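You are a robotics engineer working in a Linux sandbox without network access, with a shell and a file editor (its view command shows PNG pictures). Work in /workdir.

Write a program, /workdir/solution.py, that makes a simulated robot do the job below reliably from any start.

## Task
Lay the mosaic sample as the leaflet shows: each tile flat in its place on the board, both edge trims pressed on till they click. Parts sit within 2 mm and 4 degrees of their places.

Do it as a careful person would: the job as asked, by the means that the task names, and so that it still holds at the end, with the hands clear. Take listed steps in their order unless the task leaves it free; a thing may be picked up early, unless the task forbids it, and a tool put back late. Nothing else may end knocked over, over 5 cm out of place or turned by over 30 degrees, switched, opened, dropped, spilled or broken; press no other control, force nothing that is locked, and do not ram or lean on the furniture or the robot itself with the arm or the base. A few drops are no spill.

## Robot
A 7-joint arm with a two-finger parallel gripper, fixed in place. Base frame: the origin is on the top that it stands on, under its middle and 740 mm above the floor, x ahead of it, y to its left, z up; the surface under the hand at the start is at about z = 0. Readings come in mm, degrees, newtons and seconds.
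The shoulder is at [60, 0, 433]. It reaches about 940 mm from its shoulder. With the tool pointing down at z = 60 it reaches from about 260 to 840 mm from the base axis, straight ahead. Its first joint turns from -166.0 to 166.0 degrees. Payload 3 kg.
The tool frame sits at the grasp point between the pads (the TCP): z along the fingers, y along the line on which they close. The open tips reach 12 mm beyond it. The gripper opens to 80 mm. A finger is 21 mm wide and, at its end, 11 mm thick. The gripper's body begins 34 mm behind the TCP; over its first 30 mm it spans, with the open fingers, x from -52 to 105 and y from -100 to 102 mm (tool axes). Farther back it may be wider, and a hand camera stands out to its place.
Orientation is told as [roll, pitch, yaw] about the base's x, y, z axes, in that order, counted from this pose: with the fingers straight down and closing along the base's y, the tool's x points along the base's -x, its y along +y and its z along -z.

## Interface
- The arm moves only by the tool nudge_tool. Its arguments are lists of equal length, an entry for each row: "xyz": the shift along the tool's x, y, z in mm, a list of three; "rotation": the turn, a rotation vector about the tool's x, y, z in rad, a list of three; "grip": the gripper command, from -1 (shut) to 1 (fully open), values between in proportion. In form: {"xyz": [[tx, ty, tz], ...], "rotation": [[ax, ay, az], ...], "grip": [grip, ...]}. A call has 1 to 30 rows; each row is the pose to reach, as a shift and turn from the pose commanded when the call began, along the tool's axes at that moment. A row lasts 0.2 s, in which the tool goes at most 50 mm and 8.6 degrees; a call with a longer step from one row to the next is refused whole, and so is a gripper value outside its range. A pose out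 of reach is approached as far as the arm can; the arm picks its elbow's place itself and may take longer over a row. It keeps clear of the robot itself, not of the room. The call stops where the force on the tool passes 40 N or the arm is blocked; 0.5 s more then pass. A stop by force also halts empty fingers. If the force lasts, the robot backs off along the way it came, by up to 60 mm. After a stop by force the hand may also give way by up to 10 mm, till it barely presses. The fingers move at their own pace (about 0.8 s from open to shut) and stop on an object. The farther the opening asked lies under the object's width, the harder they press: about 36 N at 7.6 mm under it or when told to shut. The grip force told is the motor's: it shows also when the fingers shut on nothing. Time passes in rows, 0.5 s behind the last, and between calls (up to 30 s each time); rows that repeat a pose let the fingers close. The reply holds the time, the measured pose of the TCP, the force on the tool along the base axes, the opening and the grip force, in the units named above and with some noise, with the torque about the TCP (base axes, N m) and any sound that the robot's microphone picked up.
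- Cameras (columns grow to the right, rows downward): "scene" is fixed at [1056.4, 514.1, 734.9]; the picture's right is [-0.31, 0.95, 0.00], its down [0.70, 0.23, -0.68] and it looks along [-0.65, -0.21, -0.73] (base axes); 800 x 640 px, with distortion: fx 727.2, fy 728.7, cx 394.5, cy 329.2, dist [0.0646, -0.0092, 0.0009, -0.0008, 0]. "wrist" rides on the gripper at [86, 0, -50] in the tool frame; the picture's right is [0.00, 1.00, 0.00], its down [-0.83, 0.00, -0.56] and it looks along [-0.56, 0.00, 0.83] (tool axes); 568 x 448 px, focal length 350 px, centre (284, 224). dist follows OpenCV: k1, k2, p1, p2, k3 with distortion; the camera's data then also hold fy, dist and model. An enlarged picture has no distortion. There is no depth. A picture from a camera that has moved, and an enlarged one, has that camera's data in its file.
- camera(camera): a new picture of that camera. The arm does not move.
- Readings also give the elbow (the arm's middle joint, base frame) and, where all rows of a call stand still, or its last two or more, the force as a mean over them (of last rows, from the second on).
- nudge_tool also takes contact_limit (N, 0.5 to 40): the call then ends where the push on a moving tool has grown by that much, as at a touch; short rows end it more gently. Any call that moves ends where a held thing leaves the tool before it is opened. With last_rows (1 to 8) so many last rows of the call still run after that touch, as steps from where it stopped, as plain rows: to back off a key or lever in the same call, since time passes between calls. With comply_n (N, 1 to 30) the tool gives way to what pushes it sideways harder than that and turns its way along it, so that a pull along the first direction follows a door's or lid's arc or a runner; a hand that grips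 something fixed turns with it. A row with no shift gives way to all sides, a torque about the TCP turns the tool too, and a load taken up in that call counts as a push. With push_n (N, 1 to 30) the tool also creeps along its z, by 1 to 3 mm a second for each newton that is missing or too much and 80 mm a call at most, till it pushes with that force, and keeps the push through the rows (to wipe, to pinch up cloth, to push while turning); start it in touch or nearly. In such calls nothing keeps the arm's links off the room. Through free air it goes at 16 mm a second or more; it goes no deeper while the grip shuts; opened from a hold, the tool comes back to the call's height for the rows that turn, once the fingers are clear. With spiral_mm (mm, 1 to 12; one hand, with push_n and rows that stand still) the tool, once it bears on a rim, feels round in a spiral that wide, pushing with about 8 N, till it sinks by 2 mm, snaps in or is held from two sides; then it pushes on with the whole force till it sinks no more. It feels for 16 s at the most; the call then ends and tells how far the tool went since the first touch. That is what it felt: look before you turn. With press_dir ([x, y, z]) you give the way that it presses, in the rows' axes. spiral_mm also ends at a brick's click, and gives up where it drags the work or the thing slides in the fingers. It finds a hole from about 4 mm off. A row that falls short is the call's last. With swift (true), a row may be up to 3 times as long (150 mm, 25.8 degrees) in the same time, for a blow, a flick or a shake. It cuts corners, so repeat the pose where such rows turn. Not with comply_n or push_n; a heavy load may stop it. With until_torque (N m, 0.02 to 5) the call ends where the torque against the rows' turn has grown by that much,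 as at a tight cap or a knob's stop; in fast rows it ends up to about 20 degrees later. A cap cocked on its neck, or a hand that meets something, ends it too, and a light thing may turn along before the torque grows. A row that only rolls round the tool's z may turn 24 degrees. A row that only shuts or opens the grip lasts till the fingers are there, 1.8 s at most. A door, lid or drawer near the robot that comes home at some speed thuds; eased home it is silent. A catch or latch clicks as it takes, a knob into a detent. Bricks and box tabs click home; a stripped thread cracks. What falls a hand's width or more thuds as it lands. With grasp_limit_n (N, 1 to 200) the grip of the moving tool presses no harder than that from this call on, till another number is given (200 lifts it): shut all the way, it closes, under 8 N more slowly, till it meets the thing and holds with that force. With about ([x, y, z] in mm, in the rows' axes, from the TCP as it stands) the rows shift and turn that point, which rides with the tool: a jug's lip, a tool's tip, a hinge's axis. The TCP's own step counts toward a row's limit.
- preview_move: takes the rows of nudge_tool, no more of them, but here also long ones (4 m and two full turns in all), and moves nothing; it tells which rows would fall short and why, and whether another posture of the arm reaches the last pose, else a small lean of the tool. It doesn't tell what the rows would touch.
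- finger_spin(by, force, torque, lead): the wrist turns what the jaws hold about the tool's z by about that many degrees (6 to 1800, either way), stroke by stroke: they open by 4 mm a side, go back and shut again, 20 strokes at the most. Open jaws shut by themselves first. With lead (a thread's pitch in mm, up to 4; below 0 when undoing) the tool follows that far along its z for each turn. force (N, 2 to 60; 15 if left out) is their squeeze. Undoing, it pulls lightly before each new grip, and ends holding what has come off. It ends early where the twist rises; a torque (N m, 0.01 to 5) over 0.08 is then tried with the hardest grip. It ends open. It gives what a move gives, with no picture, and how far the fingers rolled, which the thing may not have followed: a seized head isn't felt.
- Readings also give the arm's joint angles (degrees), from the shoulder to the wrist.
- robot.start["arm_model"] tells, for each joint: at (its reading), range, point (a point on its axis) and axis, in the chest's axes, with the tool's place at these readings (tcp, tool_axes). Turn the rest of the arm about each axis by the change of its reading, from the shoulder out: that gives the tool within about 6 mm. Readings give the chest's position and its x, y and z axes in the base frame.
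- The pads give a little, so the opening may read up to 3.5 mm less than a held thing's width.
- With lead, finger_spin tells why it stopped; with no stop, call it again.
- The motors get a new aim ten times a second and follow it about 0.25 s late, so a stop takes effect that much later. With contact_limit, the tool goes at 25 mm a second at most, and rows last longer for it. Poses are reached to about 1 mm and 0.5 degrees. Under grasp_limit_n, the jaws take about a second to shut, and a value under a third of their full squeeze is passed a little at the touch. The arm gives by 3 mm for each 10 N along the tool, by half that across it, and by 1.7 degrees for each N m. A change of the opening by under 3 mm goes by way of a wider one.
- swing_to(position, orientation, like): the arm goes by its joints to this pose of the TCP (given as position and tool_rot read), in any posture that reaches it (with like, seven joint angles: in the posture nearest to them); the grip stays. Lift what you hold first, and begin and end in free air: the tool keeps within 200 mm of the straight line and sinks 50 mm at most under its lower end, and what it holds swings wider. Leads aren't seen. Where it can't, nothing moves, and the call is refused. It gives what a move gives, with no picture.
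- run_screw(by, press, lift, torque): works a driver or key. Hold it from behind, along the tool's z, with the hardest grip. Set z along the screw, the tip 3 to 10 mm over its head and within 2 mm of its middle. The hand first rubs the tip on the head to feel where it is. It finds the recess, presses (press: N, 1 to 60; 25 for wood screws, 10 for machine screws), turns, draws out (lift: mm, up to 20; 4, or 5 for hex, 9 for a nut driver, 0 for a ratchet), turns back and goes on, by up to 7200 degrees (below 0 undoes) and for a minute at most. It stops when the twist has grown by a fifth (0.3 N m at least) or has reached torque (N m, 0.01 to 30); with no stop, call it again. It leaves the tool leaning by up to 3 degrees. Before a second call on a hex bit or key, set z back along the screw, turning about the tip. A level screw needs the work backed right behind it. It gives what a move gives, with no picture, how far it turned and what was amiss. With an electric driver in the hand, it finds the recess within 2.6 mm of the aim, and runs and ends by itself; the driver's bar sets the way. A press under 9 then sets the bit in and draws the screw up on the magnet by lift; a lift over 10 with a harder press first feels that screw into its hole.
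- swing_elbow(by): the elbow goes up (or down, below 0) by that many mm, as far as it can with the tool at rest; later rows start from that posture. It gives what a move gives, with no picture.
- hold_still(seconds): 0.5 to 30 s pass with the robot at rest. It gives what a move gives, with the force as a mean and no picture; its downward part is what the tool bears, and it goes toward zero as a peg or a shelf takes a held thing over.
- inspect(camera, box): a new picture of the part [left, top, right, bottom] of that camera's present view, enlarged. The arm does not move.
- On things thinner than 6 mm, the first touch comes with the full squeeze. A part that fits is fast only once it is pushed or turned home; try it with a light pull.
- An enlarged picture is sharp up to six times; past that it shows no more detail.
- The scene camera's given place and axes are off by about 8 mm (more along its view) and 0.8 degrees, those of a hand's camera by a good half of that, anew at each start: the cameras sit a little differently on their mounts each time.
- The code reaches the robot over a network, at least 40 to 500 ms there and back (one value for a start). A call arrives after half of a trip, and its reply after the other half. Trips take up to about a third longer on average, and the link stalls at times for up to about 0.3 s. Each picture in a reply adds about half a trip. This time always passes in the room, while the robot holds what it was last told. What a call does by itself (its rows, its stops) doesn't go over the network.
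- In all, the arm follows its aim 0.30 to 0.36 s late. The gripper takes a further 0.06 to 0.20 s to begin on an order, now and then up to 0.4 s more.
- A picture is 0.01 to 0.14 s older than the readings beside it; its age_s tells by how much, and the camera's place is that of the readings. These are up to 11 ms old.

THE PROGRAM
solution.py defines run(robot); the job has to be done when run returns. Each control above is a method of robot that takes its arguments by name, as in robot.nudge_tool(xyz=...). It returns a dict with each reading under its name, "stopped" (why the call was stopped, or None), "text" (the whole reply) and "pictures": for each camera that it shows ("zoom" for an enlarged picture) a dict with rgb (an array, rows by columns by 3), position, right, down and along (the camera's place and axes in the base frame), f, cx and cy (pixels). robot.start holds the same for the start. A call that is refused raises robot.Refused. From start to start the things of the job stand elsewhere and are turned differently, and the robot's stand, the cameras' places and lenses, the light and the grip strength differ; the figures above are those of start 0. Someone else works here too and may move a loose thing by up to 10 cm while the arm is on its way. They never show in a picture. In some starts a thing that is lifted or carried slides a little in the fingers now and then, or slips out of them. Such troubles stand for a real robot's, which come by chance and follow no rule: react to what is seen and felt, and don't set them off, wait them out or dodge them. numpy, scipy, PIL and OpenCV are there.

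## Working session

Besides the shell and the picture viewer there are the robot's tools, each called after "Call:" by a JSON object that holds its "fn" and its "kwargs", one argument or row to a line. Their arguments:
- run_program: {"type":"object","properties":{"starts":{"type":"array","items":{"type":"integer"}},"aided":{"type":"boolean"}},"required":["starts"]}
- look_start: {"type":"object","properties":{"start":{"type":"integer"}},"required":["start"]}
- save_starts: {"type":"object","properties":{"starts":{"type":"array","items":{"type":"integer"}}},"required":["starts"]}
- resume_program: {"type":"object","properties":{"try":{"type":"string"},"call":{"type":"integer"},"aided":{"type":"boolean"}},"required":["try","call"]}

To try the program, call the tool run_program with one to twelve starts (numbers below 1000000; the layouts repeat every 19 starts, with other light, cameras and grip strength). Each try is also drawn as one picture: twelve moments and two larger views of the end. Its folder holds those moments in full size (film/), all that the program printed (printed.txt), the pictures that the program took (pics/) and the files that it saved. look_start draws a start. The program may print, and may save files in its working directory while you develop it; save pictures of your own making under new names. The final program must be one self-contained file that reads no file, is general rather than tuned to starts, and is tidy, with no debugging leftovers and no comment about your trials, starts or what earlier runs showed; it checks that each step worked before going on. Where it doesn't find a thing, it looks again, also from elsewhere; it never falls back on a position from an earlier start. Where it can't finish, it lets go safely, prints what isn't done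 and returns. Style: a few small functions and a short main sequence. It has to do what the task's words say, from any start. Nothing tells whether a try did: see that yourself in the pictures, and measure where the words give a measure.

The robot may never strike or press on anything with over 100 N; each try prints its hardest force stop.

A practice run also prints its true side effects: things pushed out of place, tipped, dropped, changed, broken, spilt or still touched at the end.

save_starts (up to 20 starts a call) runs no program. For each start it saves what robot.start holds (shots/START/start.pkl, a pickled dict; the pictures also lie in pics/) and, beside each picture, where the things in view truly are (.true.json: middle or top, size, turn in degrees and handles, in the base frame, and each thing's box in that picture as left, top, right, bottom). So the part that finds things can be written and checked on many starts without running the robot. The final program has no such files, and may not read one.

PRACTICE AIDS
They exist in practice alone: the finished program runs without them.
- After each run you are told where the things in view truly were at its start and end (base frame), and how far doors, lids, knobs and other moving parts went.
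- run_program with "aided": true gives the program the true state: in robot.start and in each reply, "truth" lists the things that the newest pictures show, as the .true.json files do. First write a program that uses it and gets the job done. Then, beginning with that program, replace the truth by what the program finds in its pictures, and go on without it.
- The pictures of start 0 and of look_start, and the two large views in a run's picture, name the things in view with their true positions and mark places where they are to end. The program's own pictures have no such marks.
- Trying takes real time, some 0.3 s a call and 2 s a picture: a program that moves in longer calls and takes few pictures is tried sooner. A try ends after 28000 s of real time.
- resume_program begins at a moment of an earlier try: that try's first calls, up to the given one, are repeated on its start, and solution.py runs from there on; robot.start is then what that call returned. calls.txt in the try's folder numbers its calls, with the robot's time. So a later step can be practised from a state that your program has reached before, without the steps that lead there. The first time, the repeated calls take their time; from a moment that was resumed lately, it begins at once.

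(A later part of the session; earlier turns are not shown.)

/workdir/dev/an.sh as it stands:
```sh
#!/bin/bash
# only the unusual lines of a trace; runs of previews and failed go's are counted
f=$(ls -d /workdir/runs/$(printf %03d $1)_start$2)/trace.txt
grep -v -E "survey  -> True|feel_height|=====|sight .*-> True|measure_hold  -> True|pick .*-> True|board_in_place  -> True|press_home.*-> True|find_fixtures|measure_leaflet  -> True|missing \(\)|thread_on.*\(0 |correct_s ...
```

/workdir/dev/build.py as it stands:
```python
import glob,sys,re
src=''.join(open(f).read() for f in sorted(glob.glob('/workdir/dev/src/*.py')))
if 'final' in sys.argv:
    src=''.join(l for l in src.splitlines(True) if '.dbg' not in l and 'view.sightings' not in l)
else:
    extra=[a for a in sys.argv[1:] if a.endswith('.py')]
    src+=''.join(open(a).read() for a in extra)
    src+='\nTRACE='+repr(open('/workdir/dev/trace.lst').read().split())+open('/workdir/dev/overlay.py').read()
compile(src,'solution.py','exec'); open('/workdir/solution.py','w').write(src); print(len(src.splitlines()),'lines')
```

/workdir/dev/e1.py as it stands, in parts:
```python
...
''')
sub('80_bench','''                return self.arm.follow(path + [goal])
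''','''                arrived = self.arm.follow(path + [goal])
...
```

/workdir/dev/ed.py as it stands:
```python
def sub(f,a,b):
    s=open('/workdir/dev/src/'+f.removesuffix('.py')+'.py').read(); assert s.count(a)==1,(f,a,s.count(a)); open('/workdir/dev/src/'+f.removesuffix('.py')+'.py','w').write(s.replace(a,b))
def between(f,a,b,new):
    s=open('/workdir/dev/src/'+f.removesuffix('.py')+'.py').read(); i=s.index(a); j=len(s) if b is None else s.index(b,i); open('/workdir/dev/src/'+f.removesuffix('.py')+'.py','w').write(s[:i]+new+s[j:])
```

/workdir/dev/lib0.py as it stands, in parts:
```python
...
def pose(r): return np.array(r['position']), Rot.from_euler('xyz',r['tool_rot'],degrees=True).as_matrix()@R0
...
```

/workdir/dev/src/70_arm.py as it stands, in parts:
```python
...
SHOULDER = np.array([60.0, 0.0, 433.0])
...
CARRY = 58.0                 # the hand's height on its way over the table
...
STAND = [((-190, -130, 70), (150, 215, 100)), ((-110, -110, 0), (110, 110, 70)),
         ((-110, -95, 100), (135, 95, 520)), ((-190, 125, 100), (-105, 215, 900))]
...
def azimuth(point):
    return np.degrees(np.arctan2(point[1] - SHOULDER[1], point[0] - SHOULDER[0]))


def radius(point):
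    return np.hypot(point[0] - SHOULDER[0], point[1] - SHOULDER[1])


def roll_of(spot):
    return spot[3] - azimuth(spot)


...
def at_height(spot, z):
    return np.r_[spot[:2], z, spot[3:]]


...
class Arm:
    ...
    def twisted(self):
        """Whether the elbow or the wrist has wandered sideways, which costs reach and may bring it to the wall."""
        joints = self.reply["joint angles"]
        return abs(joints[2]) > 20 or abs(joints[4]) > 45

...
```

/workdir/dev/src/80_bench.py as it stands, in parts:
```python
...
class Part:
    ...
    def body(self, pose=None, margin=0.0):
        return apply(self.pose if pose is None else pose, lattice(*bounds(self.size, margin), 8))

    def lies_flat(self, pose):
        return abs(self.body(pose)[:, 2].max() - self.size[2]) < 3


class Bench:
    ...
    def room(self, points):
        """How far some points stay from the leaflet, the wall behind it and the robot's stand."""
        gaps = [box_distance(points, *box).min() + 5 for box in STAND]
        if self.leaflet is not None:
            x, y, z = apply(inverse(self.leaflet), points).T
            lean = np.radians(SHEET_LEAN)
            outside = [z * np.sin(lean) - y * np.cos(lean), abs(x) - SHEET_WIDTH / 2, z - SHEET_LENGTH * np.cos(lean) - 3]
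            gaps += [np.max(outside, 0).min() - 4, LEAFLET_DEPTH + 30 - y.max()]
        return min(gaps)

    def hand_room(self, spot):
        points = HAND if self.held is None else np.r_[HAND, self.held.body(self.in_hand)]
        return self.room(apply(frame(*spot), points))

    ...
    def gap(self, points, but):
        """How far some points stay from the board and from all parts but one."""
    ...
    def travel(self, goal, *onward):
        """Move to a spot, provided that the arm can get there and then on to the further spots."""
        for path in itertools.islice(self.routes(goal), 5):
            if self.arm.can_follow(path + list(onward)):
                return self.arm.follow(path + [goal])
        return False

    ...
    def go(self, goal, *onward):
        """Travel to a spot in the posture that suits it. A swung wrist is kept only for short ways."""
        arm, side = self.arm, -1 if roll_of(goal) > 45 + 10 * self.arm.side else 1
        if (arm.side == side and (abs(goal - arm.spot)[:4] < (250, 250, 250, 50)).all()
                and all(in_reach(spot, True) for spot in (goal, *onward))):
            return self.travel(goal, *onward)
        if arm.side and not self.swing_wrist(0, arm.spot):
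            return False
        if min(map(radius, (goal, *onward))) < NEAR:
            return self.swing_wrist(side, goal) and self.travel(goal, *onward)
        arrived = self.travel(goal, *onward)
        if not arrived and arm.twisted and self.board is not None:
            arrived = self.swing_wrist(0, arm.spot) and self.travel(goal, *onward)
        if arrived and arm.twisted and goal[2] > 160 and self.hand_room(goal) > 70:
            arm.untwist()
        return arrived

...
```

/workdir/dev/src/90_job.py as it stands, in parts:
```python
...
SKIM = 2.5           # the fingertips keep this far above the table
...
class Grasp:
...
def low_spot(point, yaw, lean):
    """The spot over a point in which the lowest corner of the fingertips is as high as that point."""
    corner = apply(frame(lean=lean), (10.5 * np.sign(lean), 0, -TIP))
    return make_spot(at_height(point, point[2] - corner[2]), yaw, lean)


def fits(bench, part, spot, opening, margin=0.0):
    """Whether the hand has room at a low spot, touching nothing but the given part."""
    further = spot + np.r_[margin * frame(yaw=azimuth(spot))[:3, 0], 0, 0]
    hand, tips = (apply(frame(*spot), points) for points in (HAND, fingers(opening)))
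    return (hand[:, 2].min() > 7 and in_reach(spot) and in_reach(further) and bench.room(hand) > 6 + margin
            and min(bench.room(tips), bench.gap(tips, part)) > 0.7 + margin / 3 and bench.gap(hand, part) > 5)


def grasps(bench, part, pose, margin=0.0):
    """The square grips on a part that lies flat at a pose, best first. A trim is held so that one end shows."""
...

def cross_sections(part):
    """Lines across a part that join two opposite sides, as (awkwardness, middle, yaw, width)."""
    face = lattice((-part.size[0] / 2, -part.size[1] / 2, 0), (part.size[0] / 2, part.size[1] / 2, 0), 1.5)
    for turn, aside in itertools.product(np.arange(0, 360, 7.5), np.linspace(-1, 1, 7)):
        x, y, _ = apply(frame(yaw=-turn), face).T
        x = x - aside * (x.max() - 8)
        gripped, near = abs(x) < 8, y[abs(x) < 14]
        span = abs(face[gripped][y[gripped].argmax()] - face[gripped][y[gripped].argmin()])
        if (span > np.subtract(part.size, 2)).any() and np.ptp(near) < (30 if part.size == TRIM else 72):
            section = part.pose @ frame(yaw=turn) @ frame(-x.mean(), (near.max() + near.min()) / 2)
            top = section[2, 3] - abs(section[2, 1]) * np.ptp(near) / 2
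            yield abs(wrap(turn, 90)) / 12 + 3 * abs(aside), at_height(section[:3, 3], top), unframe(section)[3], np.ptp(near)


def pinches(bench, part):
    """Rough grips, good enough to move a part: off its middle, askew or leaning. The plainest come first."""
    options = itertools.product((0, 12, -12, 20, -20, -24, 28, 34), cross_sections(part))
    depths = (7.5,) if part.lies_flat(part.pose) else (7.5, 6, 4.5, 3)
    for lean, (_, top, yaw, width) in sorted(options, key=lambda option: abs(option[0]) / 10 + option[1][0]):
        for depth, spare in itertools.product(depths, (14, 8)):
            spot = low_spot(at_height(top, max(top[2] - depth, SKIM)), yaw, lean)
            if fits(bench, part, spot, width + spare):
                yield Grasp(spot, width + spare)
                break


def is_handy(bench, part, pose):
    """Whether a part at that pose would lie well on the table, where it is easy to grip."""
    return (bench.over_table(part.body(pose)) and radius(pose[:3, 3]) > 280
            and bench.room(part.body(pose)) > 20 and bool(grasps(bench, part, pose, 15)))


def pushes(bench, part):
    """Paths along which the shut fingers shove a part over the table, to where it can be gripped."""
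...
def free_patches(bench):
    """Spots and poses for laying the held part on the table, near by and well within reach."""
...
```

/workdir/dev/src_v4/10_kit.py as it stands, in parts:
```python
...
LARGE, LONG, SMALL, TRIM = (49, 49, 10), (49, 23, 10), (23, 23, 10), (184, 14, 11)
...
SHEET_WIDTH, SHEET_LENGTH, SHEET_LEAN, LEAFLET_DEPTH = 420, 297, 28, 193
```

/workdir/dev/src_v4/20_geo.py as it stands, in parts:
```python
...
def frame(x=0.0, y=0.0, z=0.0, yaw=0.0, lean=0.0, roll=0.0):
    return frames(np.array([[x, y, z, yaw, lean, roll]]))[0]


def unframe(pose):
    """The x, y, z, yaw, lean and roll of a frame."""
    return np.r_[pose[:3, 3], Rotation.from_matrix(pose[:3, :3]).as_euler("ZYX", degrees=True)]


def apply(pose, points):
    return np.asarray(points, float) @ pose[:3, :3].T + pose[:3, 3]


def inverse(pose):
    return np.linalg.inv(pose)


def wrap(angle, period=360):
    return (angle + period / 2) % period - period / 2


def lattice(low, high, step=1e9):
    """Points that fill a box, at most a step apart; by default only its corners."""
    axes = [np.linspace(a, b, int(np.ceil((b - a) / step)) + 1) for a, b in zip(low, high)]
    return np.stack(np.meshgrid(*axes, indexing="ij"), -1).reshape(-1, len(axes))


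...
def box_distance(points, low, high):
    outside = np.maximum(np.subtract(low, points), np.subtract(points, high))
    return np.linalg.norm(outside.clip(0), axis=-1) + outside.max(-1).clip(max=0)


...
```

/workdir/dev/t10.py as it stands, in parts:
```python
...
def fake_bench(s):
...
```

```bash
cd /workdir/dev; python3 - <<'E'
from ed import *
sub('70_arm','abs(joints[4]) > 45','abs(joints[4] - 145 * self.side) > (15 if self.side else 45)')
sub('80_bench','''            return self.travel(goal, *onward)
        if arm.side and not''','''            arrived = self.travel(goal, *onward)
            if arrived or not arm.twisted:
                return arrived
        if arm.side and not''')
between('90_job','def cross_sections','def is_handy','''def cross_sections(part):
    """Lines across a part that the fingers cannot slide off, as (awkwardness, middle, yaw, width)."""
    face = lattice((-part.size[0] / 2, -part.size[1] / 2, 0), (part.size[0] / 2, part.size[1] / 2, 0), 1)
    for turn in np.arange(0, 360, 5):
        x, y, _ = apply(frame(yaw=-turn), face).T
        reach = x.max() - 5
        for aside in np.linspace(-reach, reach, 2 * int(min(reach / 3, 8)) + 1):
            core, pad, near = (y[abs(x - aside) < half] for half in (4, 9, 14))
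            slope = max(pad.max() - core.max(), core.min() - pad.min()) / 5
            if slope < 0.45 and np.ptp(near) < (30 if part.size == TRIM else 72):
                section = part.pose @ frame(yaw=turn) @ frame(aside, (near.max() + near.min()) / 2)
                top = section[2, 3] - abs(section[2, 1]) * np.ptp(near) / 2
                yield (abs(wrap(turn, 90)) / 12 + 3 * abs(aside) / reach,
                       at_height(section[:3, 3], top), unframe(section)[3], np.ptp(near))


def pinches(bench, part):
    """Rough grips, good enough to move a part: off its middle, askew or leaning. The plainest come first."""
    options = itertools.product((0, 12, -12, 20, -20, -25, 28, 34), cross_sections(part))
    depths, taken = (7.5,) if part.lies_flat(part.pose) else (7.5, 6, 4.5, 3), []
    for lean, (_, top, yaw, width) in sorted(options, key=lambda option: abs(option[0]) / 10 + option[1][0]):
        for depth, spare in itertools.product(depths, (14, 8)):
            spot = low_spot(at_height(top, max(top[2] - depth, SKIM)), yaw, lean)
            if fits(bench, part, spot, width + spare):
                yield Grasp(spot, width + spare)
                break


''')
sub('90_job','depths, taken = (7.5,) if part.lies_flat(part.pose) else (7.5, 6, 4.5, 3), []','depths = (7.5,) if part.lies_flat(part.pose) else (7.5, 6, 4.5, 3)')
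sub('90_job','hand[:, 2].min() > 7 and','hand[:, 2].min() > 4.5 and')
sub('80_bench','gaps = [box_distance(points, *box).min() + 5 for box in STAND]','gaps = [box_distance(points, *box).min() + 8 for box in STAND]')
E
cat > t11.py <<'E'
from t10 import *
for s in map(int,sys.argv[1:]) if sys.argv[1:] else range(19):
    b=fake_bench(s); out=[]
    print(s,'wall from shoulder %.0f'%(LEAFLET_DEPTH+30-apply(inverse(b.leaflet),SHOULDER)[1]))
    for i,p in enumerate(b.parts):
        if not grasps(b,p,p.pose):
            t=time.time(); G=list(itertools.islice(pinches(b,p),8)); c=p.pose[:3,3]
            if G:
                g=G[0]; q=unframe(inverse(p.pose)@frame(*g.spot)); res='pinch n%d off %s twist %.0f lean %.0f rel %.0f open %.0f room %.0f'%(len(G),q[:2].round(),wrap(q[3],90),g.spot[4],g.spot[3]-azimuth(g.spot),g.opening,b.hand_room(g.spot))
                old=b.arm.spot,b.arm.reply; b.arm.spot=at_height(g.spot,CARRY); b.arm.reply=dict(gripper_width=g.opening-14); b.held=p; b.in_hand=inverse(frame(*g.spot))@p.pose
                f=next(free_patches(b),None); res+=' NOROOM' if f is None else ' -> %s r%.0f dyaw %.0f'%((f[1][:2,3]-c[:2]).round(),radius(f[1][:3,3]),f[0][3]-g.spot[3])
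                b.held=None; b.arm.spot,b.arm.reply=old
            else:
                P=list(itertools.islice(pushes(b,p),4)); res='push n%d lean %.0f d %.0f'%(len(P),P[0][0][4],np.linalg.norm(P[0][-1][:2]-P[0][0][:2])) if P else 'NONE'
            print('  ',i,p,c[:2].round(),'r%.0f'%radius(c),res,'%.1fs'%(time.time()-t))
        p.laid=True; p.pose=b.board@p.place
E
(python3 t11.py 0 1 2 3 4 5 6 7 8 > /tmp/a.txt &  python3 t11.py 9 10 11 12 13 14 15 16 17 18 > /tmp/b.txt; wait); cat /tmp/a.txt /tmp/b.txt | grep -v wall
```

```text
   9 teal small tile [570. 632.] r812 pinch n8 off [0. 0.] twist -5 lean 20 rel 200 open 39 room 10 -> [ -60. -100.] r697 dyaw -1 1.7s
   10 gold edge trim [407. 533.] r636 push n4 lean -20 d 60 16.1s
   6 blue small tile [342.  -5.] r282 pinch n8 off [-0.  0.] twist 15 lean 0 rel 73 open 42 room 8 -> [140. -20.] r423 dyaw -42 2.9s
   1 blue large tile [ 846. -112.] r794 pinch n8 off [0. 3.] twist 0 lean -12 rel 36 open 63 room 149 -> [-80. 120.] r706 dyaw 9 2.4s
   5 grey long tile [ 808. -258.] r791 pinch n8 off [0. 0.] twist 0 lean 12 rel 199 open 63 room 265 -> [-60. -20.] r742 dyaw -43 1.0s
   3 black small tile [691. 468.] r786 pinch n8 off [0. 0.] twist 0 lean 12 rel 168 open 37 room 200 -> [-60. -60.] r702 dyaw -1 0.8s
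   9 teal small tile [675. 519.] r805 pinch n8 off [-0.  0.] twist 0 lean 20 rel 158 open 37 room 156 -> [-80. -60.] r705 dyaw 0 0.8s
   11 gold edge trim [346. 447.] r531 pinch n8 off [66. -0.] twist 5 lean 0 rel -10 open 30 room 7 -> [ -2. -38.] r498 dyaw -2 3.0s
   1 blue large tile [ 786. -360.] r810 pinch n8 off [0. 0.] twist -0 lean 20 rel 199 open 63 room 216 -> [-100.   40.] r703 dyaw -1 2.0s
   6 blue small tile [ 175. -170.] r205 pinch n8 off [ 0. -0.] twist 5 lean 0 rel 186 open 39 room 8 -> [  60. -120.] r339 dyaw -3 0.6s
   10 gold edge trim [630. -97.] r578 pinch n8 off [44.  0.] twist 0 lean 0 rel 34 open 28 room 9 -> [60.  2.] r637 dyaw 40 1.1s
   2 teal long tile [ 124. -163.] r175 pinch n8 off [0. 0.] twist 10 lean -20 rel 154 open 42 room 6 -> [  40. -120.] r302 dyaw -1 2.9s
   5 grey long tile [229.  26.] r171 pinch n8 off [0. 0.] twist -5 lean 0 rel 201 open 65 room 7 -> [120. 160.] r344 dyaw -16 1.5s
   10 gold edge trim [171. 173.] r206 pinch n8 off [88.  0.] twist 5 lean 0 rel 27 open 30 room 7 -> [109.   6.] r284 dyaw -21 5.9s
   0 white long tile [185. 176.] r216 pinch n8 off [-3.  0.] twist -0 lean -20 rel 146 open 37 room 6 -> [-20. 139.] r332 dyaw 17 4.2s
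   8 blue long tile [638. 529.] r784 pinch n8 off [0. 0.] twist -0 lean 12 rel 192 open 37 room 115 -> [-60. -60.] r699 dyaw -0 1.0s
   0 white long tile [176. 157.] r195 pinch n6 off [-1.  3.] twist 25 lean -25 rel 118 open 68 room 6 -> [240. 280.] r564 dyaw -2 21.5s
   7 black long tile [234. 217.] r278 pinch n8 off [0. 0.] twist 0 lean -12 rel 156 open 63 room 8 -> [60.  0.] r319 dyaw -8 1.6s
   3 black small tile [695. 524.] r823 pinch n8 off [0. 0.] twist 0 lean 28 rel 169 open 37 room 180 -> [-120.  -60.] r693 dyaw 2 2.1s
   9 teal small tile [701. 430.] r772 pinch n8 off [-0. -0.] twist 0 lean 12 rel 109 open 37 room 285 -> [-60. -40.] r700 dyaw 0 0.7s
   3 black small tile [264. 569.] r604 pinch n8 off [ 0. -0.] twist 10 lean 0 rel 25 open 41 room 6 -> [  0. -40.] r567 dyaw -1 1.0s
   5 grey long tile [582. 621.] r811 pinch n8 off [ 0. -0.] twist 0 lean 20 rel 195 open 37 room 153 -> [-160.  -20.] r702 dyaw 9 2.0s
   8 blue long tile [626. 553.] r791 pinch n8 off [0. 0.] twist -0 lean 12 rel 163 open 37 room 209 -> [-220.   20.] r669 dyaw 15 1.8s
   9 teal small tile [495. 651.] r783 pinch n8 off [0. 0.] twist -0 lean 12 rel 200 open 37 room 83 -> [-80. -60.] r689 dyaw 3 0.9s
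   11 gold edge trim [376. 663.] r734 pinch n8 off [-33.   0.] twist -0 lean 0 rel 5 open 28 room 8 -> [  1. -40.] r699 dyaw -1 0.6s
   0 white long tile [212. -70.] r167 pinch n8 off [-0.  0.] twist 20 lean 0 rel 177 open 68 room 7 -> [ 140. -100.] r338 dyaw -5 2.5s
   3 black small tile [ 804. -297.] r801 pinch n8 off [ 0. -0.] twist -5 lean 20 rel 192 open 33 room 217 -> [-100.   20.] r701 dyaw -2 1.6s
   5 grey long tile [ 838. -151.] r793 pinch n8 off [-0.  0.] twist 0 lean 12 rel 193 open 37 room 96 -> [-100.  -20.] r699 dyaw -3 1.0s
   11 gold edge trim [505. -32.] r446 pinch n8 off [87.  0.] twist 0 lean 0 rel 196 open 28 room 6 -> [  1. -49.] r453 dyaw -6 2.7s
   3 black small tile [484. -73.] r430 pinch n8 off [-3.  0.] twist 0 lean 28 rel -72 open 31 room 22 -> [ 20. -40.] r458 dyaw -4 13.6s
   8 blue long tile [ 838. -300.] r834 pinch n8 off [6. 0.] twist 10 lean 34 rel 156 open 42 room 177 -> [-120.   40.] r707 dyaw -0 5.2s
   0 white long tile [749. 359.] r777 pinch n8 off [0. 0.] twist -0 lean 12 rel 143 open 63 room 220 -> [-80. -20.] r697 dyaw 2 0.8s
   11 gold edge trim [381. 104.] r337 push n2 lean -20 d 45 16.2s
   9 teal small tile [ 416. -697.] r783 pinch n8 off [-0.  0.] twist -0 lean 12 rel 178 open 37 room 135 -> [-20.  80.] r703 dyaw 2 0.7s
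   5 grey long tile [233. 154.] r232 pinch n8 off [ 0. -0.] twist -5 lean 0 rel 173 open 39 room 12 -> [ 40. 100.] r331 dyaw 8 1.2s
   11 gold edge trim [456.  51.] r399 push n3 lean -20 d 60 15.7s
   0 white long tile [222. -13.] r163 pinch n8 off [0. 0.] twist 15 lean 0 rel 164 open 67 room 12 -> [ 80. 180.] r294 dyaw 39 3.5s
   2 teal long tile [179. 125.] r173 pinch n8 off [-0.  0.] twist 0 lean -25 rel 139 open 37 room 7 -> [140.  40.] r307 dyaw -14 4.0s
   7 black long tile [247. 225.] r293 pinch n8 off [ 0. -0.] twist 10 lean 0 rel 82 open 66 room 6 -> [40. 20.] r334 dyaw -43 0.9s
   9 teal small tile [ 847. -128.] r797 pinch n8 off [0. 0.] twist 0 lean 20 rel 139 open 37 room 84 -> [-100.    0.] r699 dyaw -1 1.0s
   6 blue small tile [157. -47.] r108 NONE 6.8s
   7 black long tile [204.  23.] r146 pinch n8 off [0. 0.] twist -20 lean 0 rel 180 open 68 room 7 -> [180.  80.] r340 dyaw 9 1.9s
   8 blue long tile [850.  62.] r792 pinch n8 off [0. 0.] twist -0 lean 12 rel 163 open 37 room 157 -> [-100.  -40.] r690 dyaw -3 1.0s
```

```bash
cd /workdir/dev; python3 - <<'E'
from ed import *
between('90_job','def free_patches','def set_down','''def free_patches(bench):
    """Spots and poses for laying the held part on the table, near by and well within reach."""
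    part, start, taken = bench.held, bench.arm.spot, []
    roll = roll_of(start)
    options = itertools.product(start[:3] + lattice((-400, -400, 0), (400, 400, 0), 20), (0, 40 * np.sign(45 - roll)), (25, 12))

    def cost(option):
        point, turn, clearance = option
        return np.linalg.norm(point - start[:3]) + 2 * max(abs(radius(point) - 520) - 180, 0) + abs(turn) / 2 - 8 * clearance

    for point, turn, clearance in sorted(options, key=cost):
        spot = low_spot(at_height(point, SKIM), azimuth(point) + roll + turn, start[4])
        x, y, _, yaw, _, _ = unframe(frame(*spot) @ bench.in_hand)
        pose = frame(x, y, part.size[2], yaw)
        if (np.linalg.norm(point - start[:3]) > 30 and all(np.linalg.norm(point - old) > 50 for old in taken)
                and bench.gap(part.body(pose), part) > clearance and is_handy(bench, part, pose)
                and fits(bench, part, spot, bench.arm.width + 20)):
            taken.append(point)
            yield spot, pose


''')
E
python3 t11.py 8 16 6; python3 build.py
```

```text
8 wall from shoulder 309
   0 white long tile [176. 157.] r195 pinch n6 off [-1.  3.] twist 25 lean -25 rel 118 open 68 room 6 -> [240. 280.] r564 dyaw -2 22.6s
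   7 black long tile [234. 217.] r278 pinch n8 off [0. 0.] twist 0 lean -12 rel 156 open 63 room 8 -> [60.  0.] r319 dyaw -8 1.9s
16 wall from shoulder 519
   0 white long tile [222. -13.] r163 pinch n8 off [0. 0.] twist 15 lean 0 rel 164 open 67 room 12 -> [ 80. 180.] r294 dyaw 39 3.9s
   2 teal long tile [179. 125.] r173 pinch n8 off [-0.  0.] twist 0 lean -25 rel 139 open 37 room 7 -> [140.  40.] r307 dyaw -14 5.1s
   7 black long tile [247. 225.] r293 pinch n8 off [ 0. -0.] twist 10 lean 0 rel 82 open 66 room 6 -> [60. -0.] r334 dyaw -8 1.3s
6 wall from shoulder 310
   5 grey long tile [229.  26.] r171 pinch n8 off [0. 0.] twist -5 lean 0 rel 201 open 65 room 7 -> [120. 160.] r344 dyaw -16 2.3s
   10 gold edge trim [171. 173.] r206 pinch n8 off [88.  0.] twist 5 lean 0 rel 27 open 30 room 7 -> [109.   6.] r284 dyaw -21 7.6s
1592 lines
```

Call:
{"fn": "run_program", "kwargs": {
  "starts": [38,43,44,45,46,49,54,56],
  "aided": true
}}

```text
start 38: the program ran to its end; ended at 2350 s after 1864 calls; force stops 1, the hardest at 40 N; side effects: none; picture: runs/027_start38/film.png
truly, at the start (base frame, mm): sample board middle [448.0, 270.0, 11.0], turned -134.0 degrees; large mosaic tile middle [603.0, 480.0, 5.0], turned 135.0 degrees; long mosaic tile middle [624.0, 313.0, 5.0], turned 148.0 degrees; small mosaic tile middle [551.0, 418.0, 5.0], turned -131.0 degrees; long mosaic tile middle [235.0, 47.0, 5.0], turned 155.0 degrees; long mosaic tile middle [654.0, 433.0, 5.0], turned 74.0 degrees; large mosaic tile middle [303.0, 117.0, 5.0], turned -121.0 degrees; long mosaic tile middle [353.0, 30.0, 5.0], turned 173.0 degrees; small mosaic tile middle [434.0, 463.0, 5.0], turned 3.0 degrees; small mosaic tile middle [570.0, 632.0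, 5.0], turned 76.0 degrees; long mosaic tile middle [513.0, 480.0, 5.0], turned 37.0 degrees; edge trim middle [407.0, 533.0, 6.0], turned 45.0 degrees; edge trim middle [338.0, 323.0, 6.0], turned 40.0 degrees; leaflet middle [258.0, 592.0, 133.0], turned 41.0 degrees
truly, at the end (base frame, mm): sample board middle [448.0, 270.0, 11.0], turned -134.0 degrees; large mosaic tile middle [495.0, 299.0, 21.0], turned 46.0 degrees; long mosaic tile middle [467.0, 326.0, 21.0], turned -134.0 degrees; small mosaic tile middle [477.0, 262.0, 21.0], turned 136.0 degrees; long mosaic tile middle [449.0, 290.0, 21.0], turned 136.0 degrees; long mosaic tile middle [450.0, 234.0, 21.0], turned -134.0 degrees; large mosaic tile middle [422.0, 261.0, 21.0], turned -44.0 degrees; long mosaic tile middle [414.0, 215.0, 21.0], turned 136.0 degrees; small mosaic tile middle [386.0, 242.0, 21.0], turned 46.0 degrees; small mosaic tile middle [404.0, 187.0, 21.0], turned -134.0 degrees; long mosaic tile middle [377.0, 215.0, 21.0], turned -44.0 degrees; edge trim middle [475.0, 228.0, 22.0], turned 46.0 degrees; edge trim middle [406.0, 295.0, 22.0], turned 46.0 degrees; leaflet middle [258.0, 592.0, 133.0], turned 41.0 degrees
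TROUBLE the teal long tile could not be laid
TROUBLE the teal small tile is nowhere to be seen
All tiles and both trims are laid.
calls 1703 pics 176 real 2086 cpu 260

start 43: the program ran to its end; ended at 1866 s after 1222 calls; force stops 0; side effects: none; picture: runs/027_start43/film.png
truly, at the start (base frame, mm): sample board middle [338.0, -235.0, 11.0], turned 0.0 degrees; large mosaic tile middle [393.0, -336.0, 5.0], turned 95.0 degrees; long mosaic tile middle [146.0, -271.0, 5.0], turned -96.0 degrees; small mosaic tile middle [728.0, -165.0, 5.0], turned 46.0 degrees; long mosaic tile middle [124.0, -163.0, 5.0], turned 75.0 degrees; long mosaic tile middle [621.0, -141.0, 5.0], turned 152.0 degrees; large mosaic tile middle [449.0, -24.0, 5.0], turned 87.0 degrees; long mosaic tile middle [-23.0, -197.0, 5.0], turned 179.0 degrees; small mosaic tile middle [53.0, -231.0, 5.0], turned -152.0 degrees; small mosaic tile middle [676.0, -255.0, 5.0], turned -15.0 degrees; long mosaic tile middle [648.0, -331.0, 5.0], turned -30.0 degrees; edge trim middle [290.0, -119.0, 6.0], turned 171.0 degrees; edge trim middle [536.0, -184.0, 6.0], turned -85.0 degrees; leaflet middle [445.0, 148.0, 133.0], turned 9.0 degrees
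truly, at the end (base frame, mm): sample board middle [338.0, -235.0, 11.0], turned 0.0 degrees; large mosaic tile middle [285.0, -222.0, 21.0], turned 90.0 degrees; long mosaic tile middle [285.0, -261.0, 21.0], turned 180.0 degrees; small mosaic tile middle [324.0, -209.0, 21.0], turned 0.0 degrees; long mosaic tile middle [324.0, -248.0, 21.0], turned 90.0 degrees; long mosaic tile middle [363.0, -209.0, 21.0], turned 0.0 degrees; large mosaic tile middle [363.0, -248.0, 21.0], turned 0.0 degrees; long mosaic tile middle [402.0, -222.0, 21.0], turned -90.0 degrees; small mosaic tile middle [402.0, -261.0, 21.0], turned 180.0 degrees; small mosaic tile middle [428.0, -209.0, 21.0], turned -90.0 degrees; long mosaic tile middle [428.0, -249.0, 21.0], turned -90.0 degrees; edge trim middle [350.0, -283.0, 22.0], turned 0.0 degrees; edge trim middle [350.0, -187.0, 22.0], turned 180.0 degrees; leaflet middle [445.0, 148.0, 133.0], turned 9.0 degrees
All tiles and both trims are laid.
calls 1167 pics 109 real 1490 cpu 98

start 44: the program ran to its end; ended at 2680 s after 1729 calls; force stops 0; side effects: none; picture: runs/027_start44/film.png
truly, at the start (base frame, mm): sample board middle [512.0, 231.0, 11.0], turned 180.0 degrees; large mosaic tile middle [369.0, 346.0, 5.0], turned -106.0 degrees; long mosaic tile middle [529.0, 81.0, 5.0], turned -61.0 degrees; small mosaic tile middle [242.0, 222.0, 5.0], turned 23.0 degrees; long mosaic tile middle [662.0, 123.0, 5.0], turned 0.0 degrees; long mosaic tile middle [229.0, 26.0, 5.0], turned 125.0 degrees; large mosaic tile middle [770.0, 213.0, 5.0], turned 116.0 degrees; long mosaic tile middle [596.0, 11.0, 5.0], turned 5.0 degrees; small mosaic tile middle [601.0, 128.0, 5.0], turned -30.0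 degrees; small mosaic tile middle [301.0, 244.0, 5.0], turned -72.0 degrees; long mosaic tile middle [234.0, 152.0, 5.0], turned 96.0 degrees; edge trim middle [171.0, 173.0, 6.0], turned 89.0 degrees; edge trim middle [383.0, 70.0, 6.0], turned -46.0 degrees; leaflet middle [475.0, -141.0, 133.0], turned -175.0 degrees
truly, at the end (base frame, mm): sample board middle [512.0, 231.0, 11.0], turned 180.0 degrees; large mosaic tile middle [565.0, 218.0, 21.0], turned -90.0 degrees; long mosaic tile middle [565.0, 257.0, 21.0], turned 0.0 degrees; small mosaic tile middle [525.0, 205.0, 21.0], turned -1.0 degrees; long mosaic tile middle [526.0, 244.0, 21.0], turned 90.0 degrees; long mosaic tile middle [487.0, 205.0, 21.0], turned 180.0 degrees; large mosaic tile middle [487.0, 244.0, 21.0], turned 90.0 degrees; long mosaic tile middle [448.0, 219.0, 21.0], turned -90.0 degrees; small mosaic tile middle [448.0, 258.0, 21.0], turned 180.0 degrees; small mosaic tile middle [422.0, 206.0, 21.0], turned 0.0 degrees; long mosaic tile middle [421.0, 245.0, 21.0], turned 90.0 degrees; edge trim middle [499.0, 183.0, 22.0], turned 0.0 degrees; edge trim middle [500.0, 279.0, 22.0], turned 0.0 degrees; leaflet middle [475.0, -141.0, 133.0], turned -175.0 degrees
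TROUBLE the black small tile could not be laid
All tiles and both trims are laid.
calls 1591 pics 141 real 1971 cpu 155

start 45: the program ran to its end; ended at 1557 s after 1239 calls; force stops 0; side effects: none; picture: runs/027_start45/film.png
truly, at the start (base frame, mm): sample board middle [461.0, 286.0, 11.0], turned 40.0 degrees; large mosaic tile middle [576.0, 413.0, 5.0], turned 96.0 degrees; long mosaic tile middle [185.0, 176.0, 5.0], turned -160.0 degrees; small mosaic tile middle [424.0, 496.0, 5.0], turned -58.0 degrees; long mosaic tile middle [273.0, 74.0, 5.0], turned 77.0 degrees; long mosaic tile middle [471.0, 535.0, 5.0], turned -10.0 degrees; large mosaic tile middle [324.0, 148.0, 5.0], turned 118.0 degrees; long mosaic tile middle [334.0, 407.0, 5.0], turned -141.0 degrees; small mosaic tile middle [252.0, 314.0, 5.0], turned 56.0 degrees; small mosaic tile middle [679.0, 436.0, 5.0], turned -148.0 degrees; long mosaic tile middle [638.0, 529.0, 5.0], turned -126.0 degrees; edge trim middle [385.0, 360.0, 6.0], turned 46.0 degrees; edge trim middle [593.0, 264.0, 6.0], turned 51.0 degrees
truly, at the end (base frame, mm): sample board middle [461.0, 286.0, 11.0], turned 40.0 degrees; large mosaic tile middle [411.0, 262.0, 21.0], turned 130.0 degrees; long mosaic tile middle [437.0, 232.0, 21.0], turned -141.0 degrees; small mosaic tile middle [434.0, 297.0, 21.0], turned -50.0 degrees; long mosaic tile middle [459.0, 267.0, 21.0], turned 130.0 degrees; long mosaic tile middle [464.0, 322.0, 21.0], turned -141.0 degrees; large mosaic tile middle [489.0, 292.0, 21.0], turned 40.0 degrees; long mosaic tile middle [502.0, 337.0, 21.0], turned 130.0 degrees; small mosaic tile middle [527.0, 307.0, 21.0], turned -51.0 degrees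; small mosaic tile middle [514.0, 364.0, 21.0], turned 130.0 degrees; long mosaic tile middle [539.0, 333.0, 21.0], turned 130.0 degrees; edge trim middle [440.0, 331.0, 22.0], turned 40.0 degrees; edge trim middle [501.0, 257.0, 22.0], turned 40.0 degrees; leaflet middle [300.0, 619.0, 133.0], turned 46.0 degrees
All tiles and both trims are laid.
calls 1161 pics 104 real 1313 cpu 81

start 46: the program ran to its end; ended at 264 s after 146 calls; force stops 0; side effects: none; picture: runs/027_start46/film.png
truly, at the start (base frame, mm): sample board middle [440.0, 179.0, 11.0], turned 45.0 degrees; large mosaic tile middle [593.0, 319.0, 5.0], turned 132.0 degrees; long mosaic tile middle [176.0, 157.0, 5.0], turned -124.0 degrees; small mosaic tile middle [699.0, 330.0, 5.0], turned 77.0 degrees; long mosaic tile middle [359.0, -4.0, 5.0], turned 131.0 degrees; long mosaic tile middle [487.0, 390.0, 5.0], turned 111.0 degrees; large mosaic tile middle [280.0, 43.0, 5.0], turned 177.0 degrees; long mosaic tile middle [234.0, 217.0, 5.0], turned 117.0 degrees; small mosaic tile middle [285.0, -64.0, 5.0], turned 2.0 degrees; small mosaic tile middle [657.0, 455.0, 5.0], turned 87.0 degrees; long mosaic tile middle [550.0, 566.0, 5.0], turned 39.0 degrees; edge trim middle [392.0, 302.0, 6.0], turned 51.0 degrees; edge trim middle [324.0, 319.0, 6.0], turned 35.0 degrees; leaflet middle [205.0, 482.0, 133.0], turned 52.0 degrees
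truly, at the end (base frame, mm): sample board middle [441.0, 178.0, 11.0], turned 46.0 degrees; large mosaic tile middle [593.0, 319.0, 5.0], turned 132.0 degrees; long mosaic tile middle [342.0, 212.0, 5.0], turned -126.0 degrees; small mosaic tile middle [699.0, 330.0, 5.0], turned 77.0 degrees; long mosaic tile middle [359.0, -4.0, 5.0], turned 131.0 degrees; long mosaic tile middle [487.0, 390.0, 5.0], turned 111.0 degrees; large mosaic tile middle [280.0, 43.0, 5.0], turned 177.0 degrees; long mosaic tile middle [248.0, 233.0, 5.0], turned 159.0 degrees; small mosaic tile middle [285.0, -64.0, 5.0], turned 2.0 degrees; small mosaic tile middle [657.0, 455.0, 5.0], turned 87.0 degrees; long mosaic tile middle [550.0, 566.0, 5.0], turned 39.0 degrees; edge trim middle [409.0, 320.0, 6.0], turned 54.0 degrees; edge trim middle [324.0, 319.0, 6.0], turned 35.0 degrees; leaflet middle [205.0, 482.0, 133.0], turned 52.0 degrees
TROUBLE there is no room to put the white long tile down
Stopped: there is no room to put the white long tile down
Not laid: white long tile, blue large tile, teal long tile, black small tile, white large tile, grey long tile, blue small tile, black long tile, blue long tile, teal small tile, gold edge trim, gold edge trim
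calls 137 pics 15 real 280 cpu 63

start 49: the program ran to its end; ended at 2735 s after 1654 calls; force stops 0; side effects: none; picture: runs/027_start49/film.png
truly, at the start (base frame, mm): sample board middle [530.0, -226.0, 11.0], turned 9.0 degrees; large mosaic tile middle [682.0, -15.0, 5.0], turned -159.0 degrees; long mosaic tile middle [212.0, -70.0, 5.0], turned 42.0 degrees; small mosaic tile middle [804.0, -298.0, 5.0], turned -5.0 degrees; long mosaic tile middle [242.0, -181.0, 5.0], turned 100.0 degrees; long mosaic tile middle [838.0, -151.0, 5.0], turned 2.0 degrees; large mosaic tile middle [532.0, -351.0, 5.0], turned -4.0 degrees; long mosaic tile middle [366.0, -259.0, 5.0], turned -6.0 degrees; small mosaic tile middle [311.0, -232.0, 5.0], turned 164.0 degrees; small mosaic tile middle [731.0, -118.0, 5.0], turned 174.0 degrees; long mosaic tile middle [784.0, -243.0, 5.0], turned 131.0 degrees; edge trim middle [482.0, -98.0, 6.0], turned 2.0 degrees; edge trim middle [505.0, -32.0, 6.0], turned -171.0 degrees; leaflet middle [497.0, 139.0, 133.0], turned -1.0 degrees
truly, at the end (base frame, mm): sample board middle [530.0, -226.0, 11.0], turned 9.0 degrees; large mosaic tile middle [476.0, -221.0, 21.0], turned -171.0 degrees; long mosaic tile middle [482.0, -260.0, 21.0], turned -171.0 degrees; small mosaic tile middle [512.0, -203.0, 21.0], turned -81.0 degrees; long mosaic tile middle [519.0, -241.0, 21.0], turned 99.0 degrees; long mosaic tile middle [551.0, -196.0, 21.0], turned -171.0 degrees; large mosaic tile middle [557.0, -236.0, 21.0], turned -82.0 degrees; long mosaic tile middle [592.0, -204.0, 21.0], turned 99.0 degrees; small mosaic tile middle [597.0, -242.0, 21.0], turned -171.0 degrees; small mosaic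 tile middle [615.0, -187.0, 21.0], turned 99.0 degrees; long mosaic tile middle [622.0, -226.0, 21.0], turned 98.0 degrees; edge trim middle [549.0, -272.0, 22.0], turned 8.0 degrees; edge trim middle [535.0, -177.0, 22.0], turned -171.0 degrees; leaflet middle [497.0, 139.0, 133.0], turned -1.0 degrees
All tiles and both trims are laid.
calls 1603 pics 117 real 1903 cpu 119

start 54: the program ran to its end; ended at 374 s after 233 calls; force stops 0; side effects: none; picture: runs/027_start54/film.png
truly, at the start (base frame, mm): sample board middle [379.0, -21.0, 11.0], turned 179.0 degrees; large mosaic tile middle [485.0, 253.0, 5.0], turned 73.0 degrees; long mosaic tile middle [222.0, -13.0, 5.0], turned -126.0 degrees; small mosaic tile middle [628.0, 232.0, 5.0], turned 124.0 degrees; long mosaic tile middle [179.0, 125.0, 5.0], turned -175.0 degrees; long mosaic tile middle [639.0, 10.0, 5.0], turned 14.0 degrees; large mosaic tile middle [381.0, 212.0, 5.0], turned -33.0 degrees; long mosaic tile middle [247.0, 225.0, 5.0], turned 32.0 degrees; small mosaic tile middle [249.0, 159.0, 5.0], turned 95.0 degrees; small mosaic tile middle [464.0, 172.0, 5.0], turned -131.0 degrees; long mosaic tile middle [574.0, 155.0, 5.0], turned 171.0 degrees; edge trim middle [421.0, 103.0, 6.0], turned 3.0 degrees; edge trim middle [741.0, 50.0, 6.0], turned 119.0 degrees; leaflet middle [378.0, 414.0, 133.0], turned 4.0 degrees
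truly, at the end (base frame, mm): sample board middle [434.0, -37.0, 11.0], turned -180.0 degrees; large mosaic tile middle [487.0, -50.0, 21.0], turned 0.0 degrees; long mosaic tile middle [487.0, -11.0, 21.0], turned -180.0 degrees; small mosaic tile middle [628.0, 232.0, 5.0], turned 124.0 degrees; long mosaic tile middle [392.0, 77.0, 5.0], turned 176.0 degrees; long mosaic tile middle [639.0, 10.0, 5.0], turned 14.0 degrees; large mosaic tile middle [381.0, 212.0, 5.0], turned -33.0 degrees; long mosaic tile middle [247.0, 225.0, 5.0], turned 32.0 degrees; small mosaic tile middle [249.0, 159.0, 5.0], turned 95.0 degrees; small mosaic tile middle [464.0, 172.0, 5.0], turned -131.0 degrees; long mosaic tile middle [574.0, 155.0, 5.0], turned 171.0 degrees; edge trim middle [421.0, 103.0, 6.0], turned 3.0 degrees; edge trim middle [741.0, 50.0, 6.0], turned 119.0 degrees
TROUBLE there is no room to put the teal long tile down
Stopped: there is no room to put the teal long tile down
Not laid: teal long tile, black small tile, white large tile, grey long tile, blue small tile, black long tile, blue long tile, teal small tile, gold edge trim, gold edge trim
calls 223 pics 29 real 367 cpu 71

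start 56: the program ran to its end; ended at 3188 s after 1636 calls; force stops 0; side effects: none; picture: runs/027_start56/film.png
truly, at the start (base frame, mm): sample board middle [438.0, -35.0, 11.0], turned 0.0 degrees; large mosaic tile middle [644.0, -90.0, 5.0], turned -85.0 degrees; long mosaic tile middle [253.0, -137.0, 5.0], turned 137.0 degrees; small mosaic tile middle [754.0, 137.0, 5.0], turned -41.0 degrees; long mosaic tile middle [275.0, -28.0, 5.0], turned -45.0 degrees; long mosaic tile middle [499.0, -149.0, 5.0], turned 116.0 degrees; large mosaic tile middle [360.0, 139.0, 5.0], turned 10.0 degrees; long mosaic tile middle [204.0, 23.0, 5.0], turned -61.0 degrees; small mosaic tile middle [157.0, -47.0, 5.0], turned 38.0 degrees; small mosaic tile middle [742.0, 83.0, 5.0], turned -58.0 degrees; long mosaic tile middle [850.0, 62.0, 5.0], turned -13.0 degrees; edge trim middle [529.0, 69.0, 6.0], turned -3.0 degrees; edge trim middle [507.0, 164.0, 6.0], turned -3.0 degrees; leaflet middle [428.0, 359.0, 133.0], turned 10.0 degrees
truly, at the end (base frame, mm): sample board middle [438.0, -35.0, 11.0], turned 0.0 degrees; large mosaic tile middle [385.0, -22.0, 21.0], turned -90.0 degrees; long mosaic tile middle [385.0, -61.0, 21.0], turned 180.0 degrees; small mosaic tile middle [424.0, -9.0, 21.0], turned 0.0 degrees; long mosaic tile middle [424.0, -48.0, 21.0], turned -90.0 degrees; long mosaic tile middle [463.0, -10.0, 21.0], turned -180.0 degrees; large mosaic tile middle [463.0, -48.0, 21.0], turned -90.0 degrees; long mosaic tile middle [502.0, -22.0, 21.0], turned -90.0 degrees; small mosaic tile middle [157.0, -47.0, 5.0], turned 38.0 degrees; small mosaic tile middle [528.0, -9.0, 21.0], turned -180.0 degrees; long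 mosaic tile middle [528.0, -48.0, 21.0], turned -90.0 degrees; edge trim middle [450.0, 13.0, 22.0], turned 0.0 degrees; edge trim middle [450.0, -83.0, 22.0], turned 0.0 degrees; leaflet middle [428.0, 359.0, 133.0], turned 10.0 degrees
TROUBLE the blue small tile is nowhere to be seen
TROUBLE the blue small tile is nowhere to be seen
TROUBLE the blue small tile is nowhere to be seen
Not laid: blue small tile
calls 1636 pics 204 real 2601 cpu 555
```

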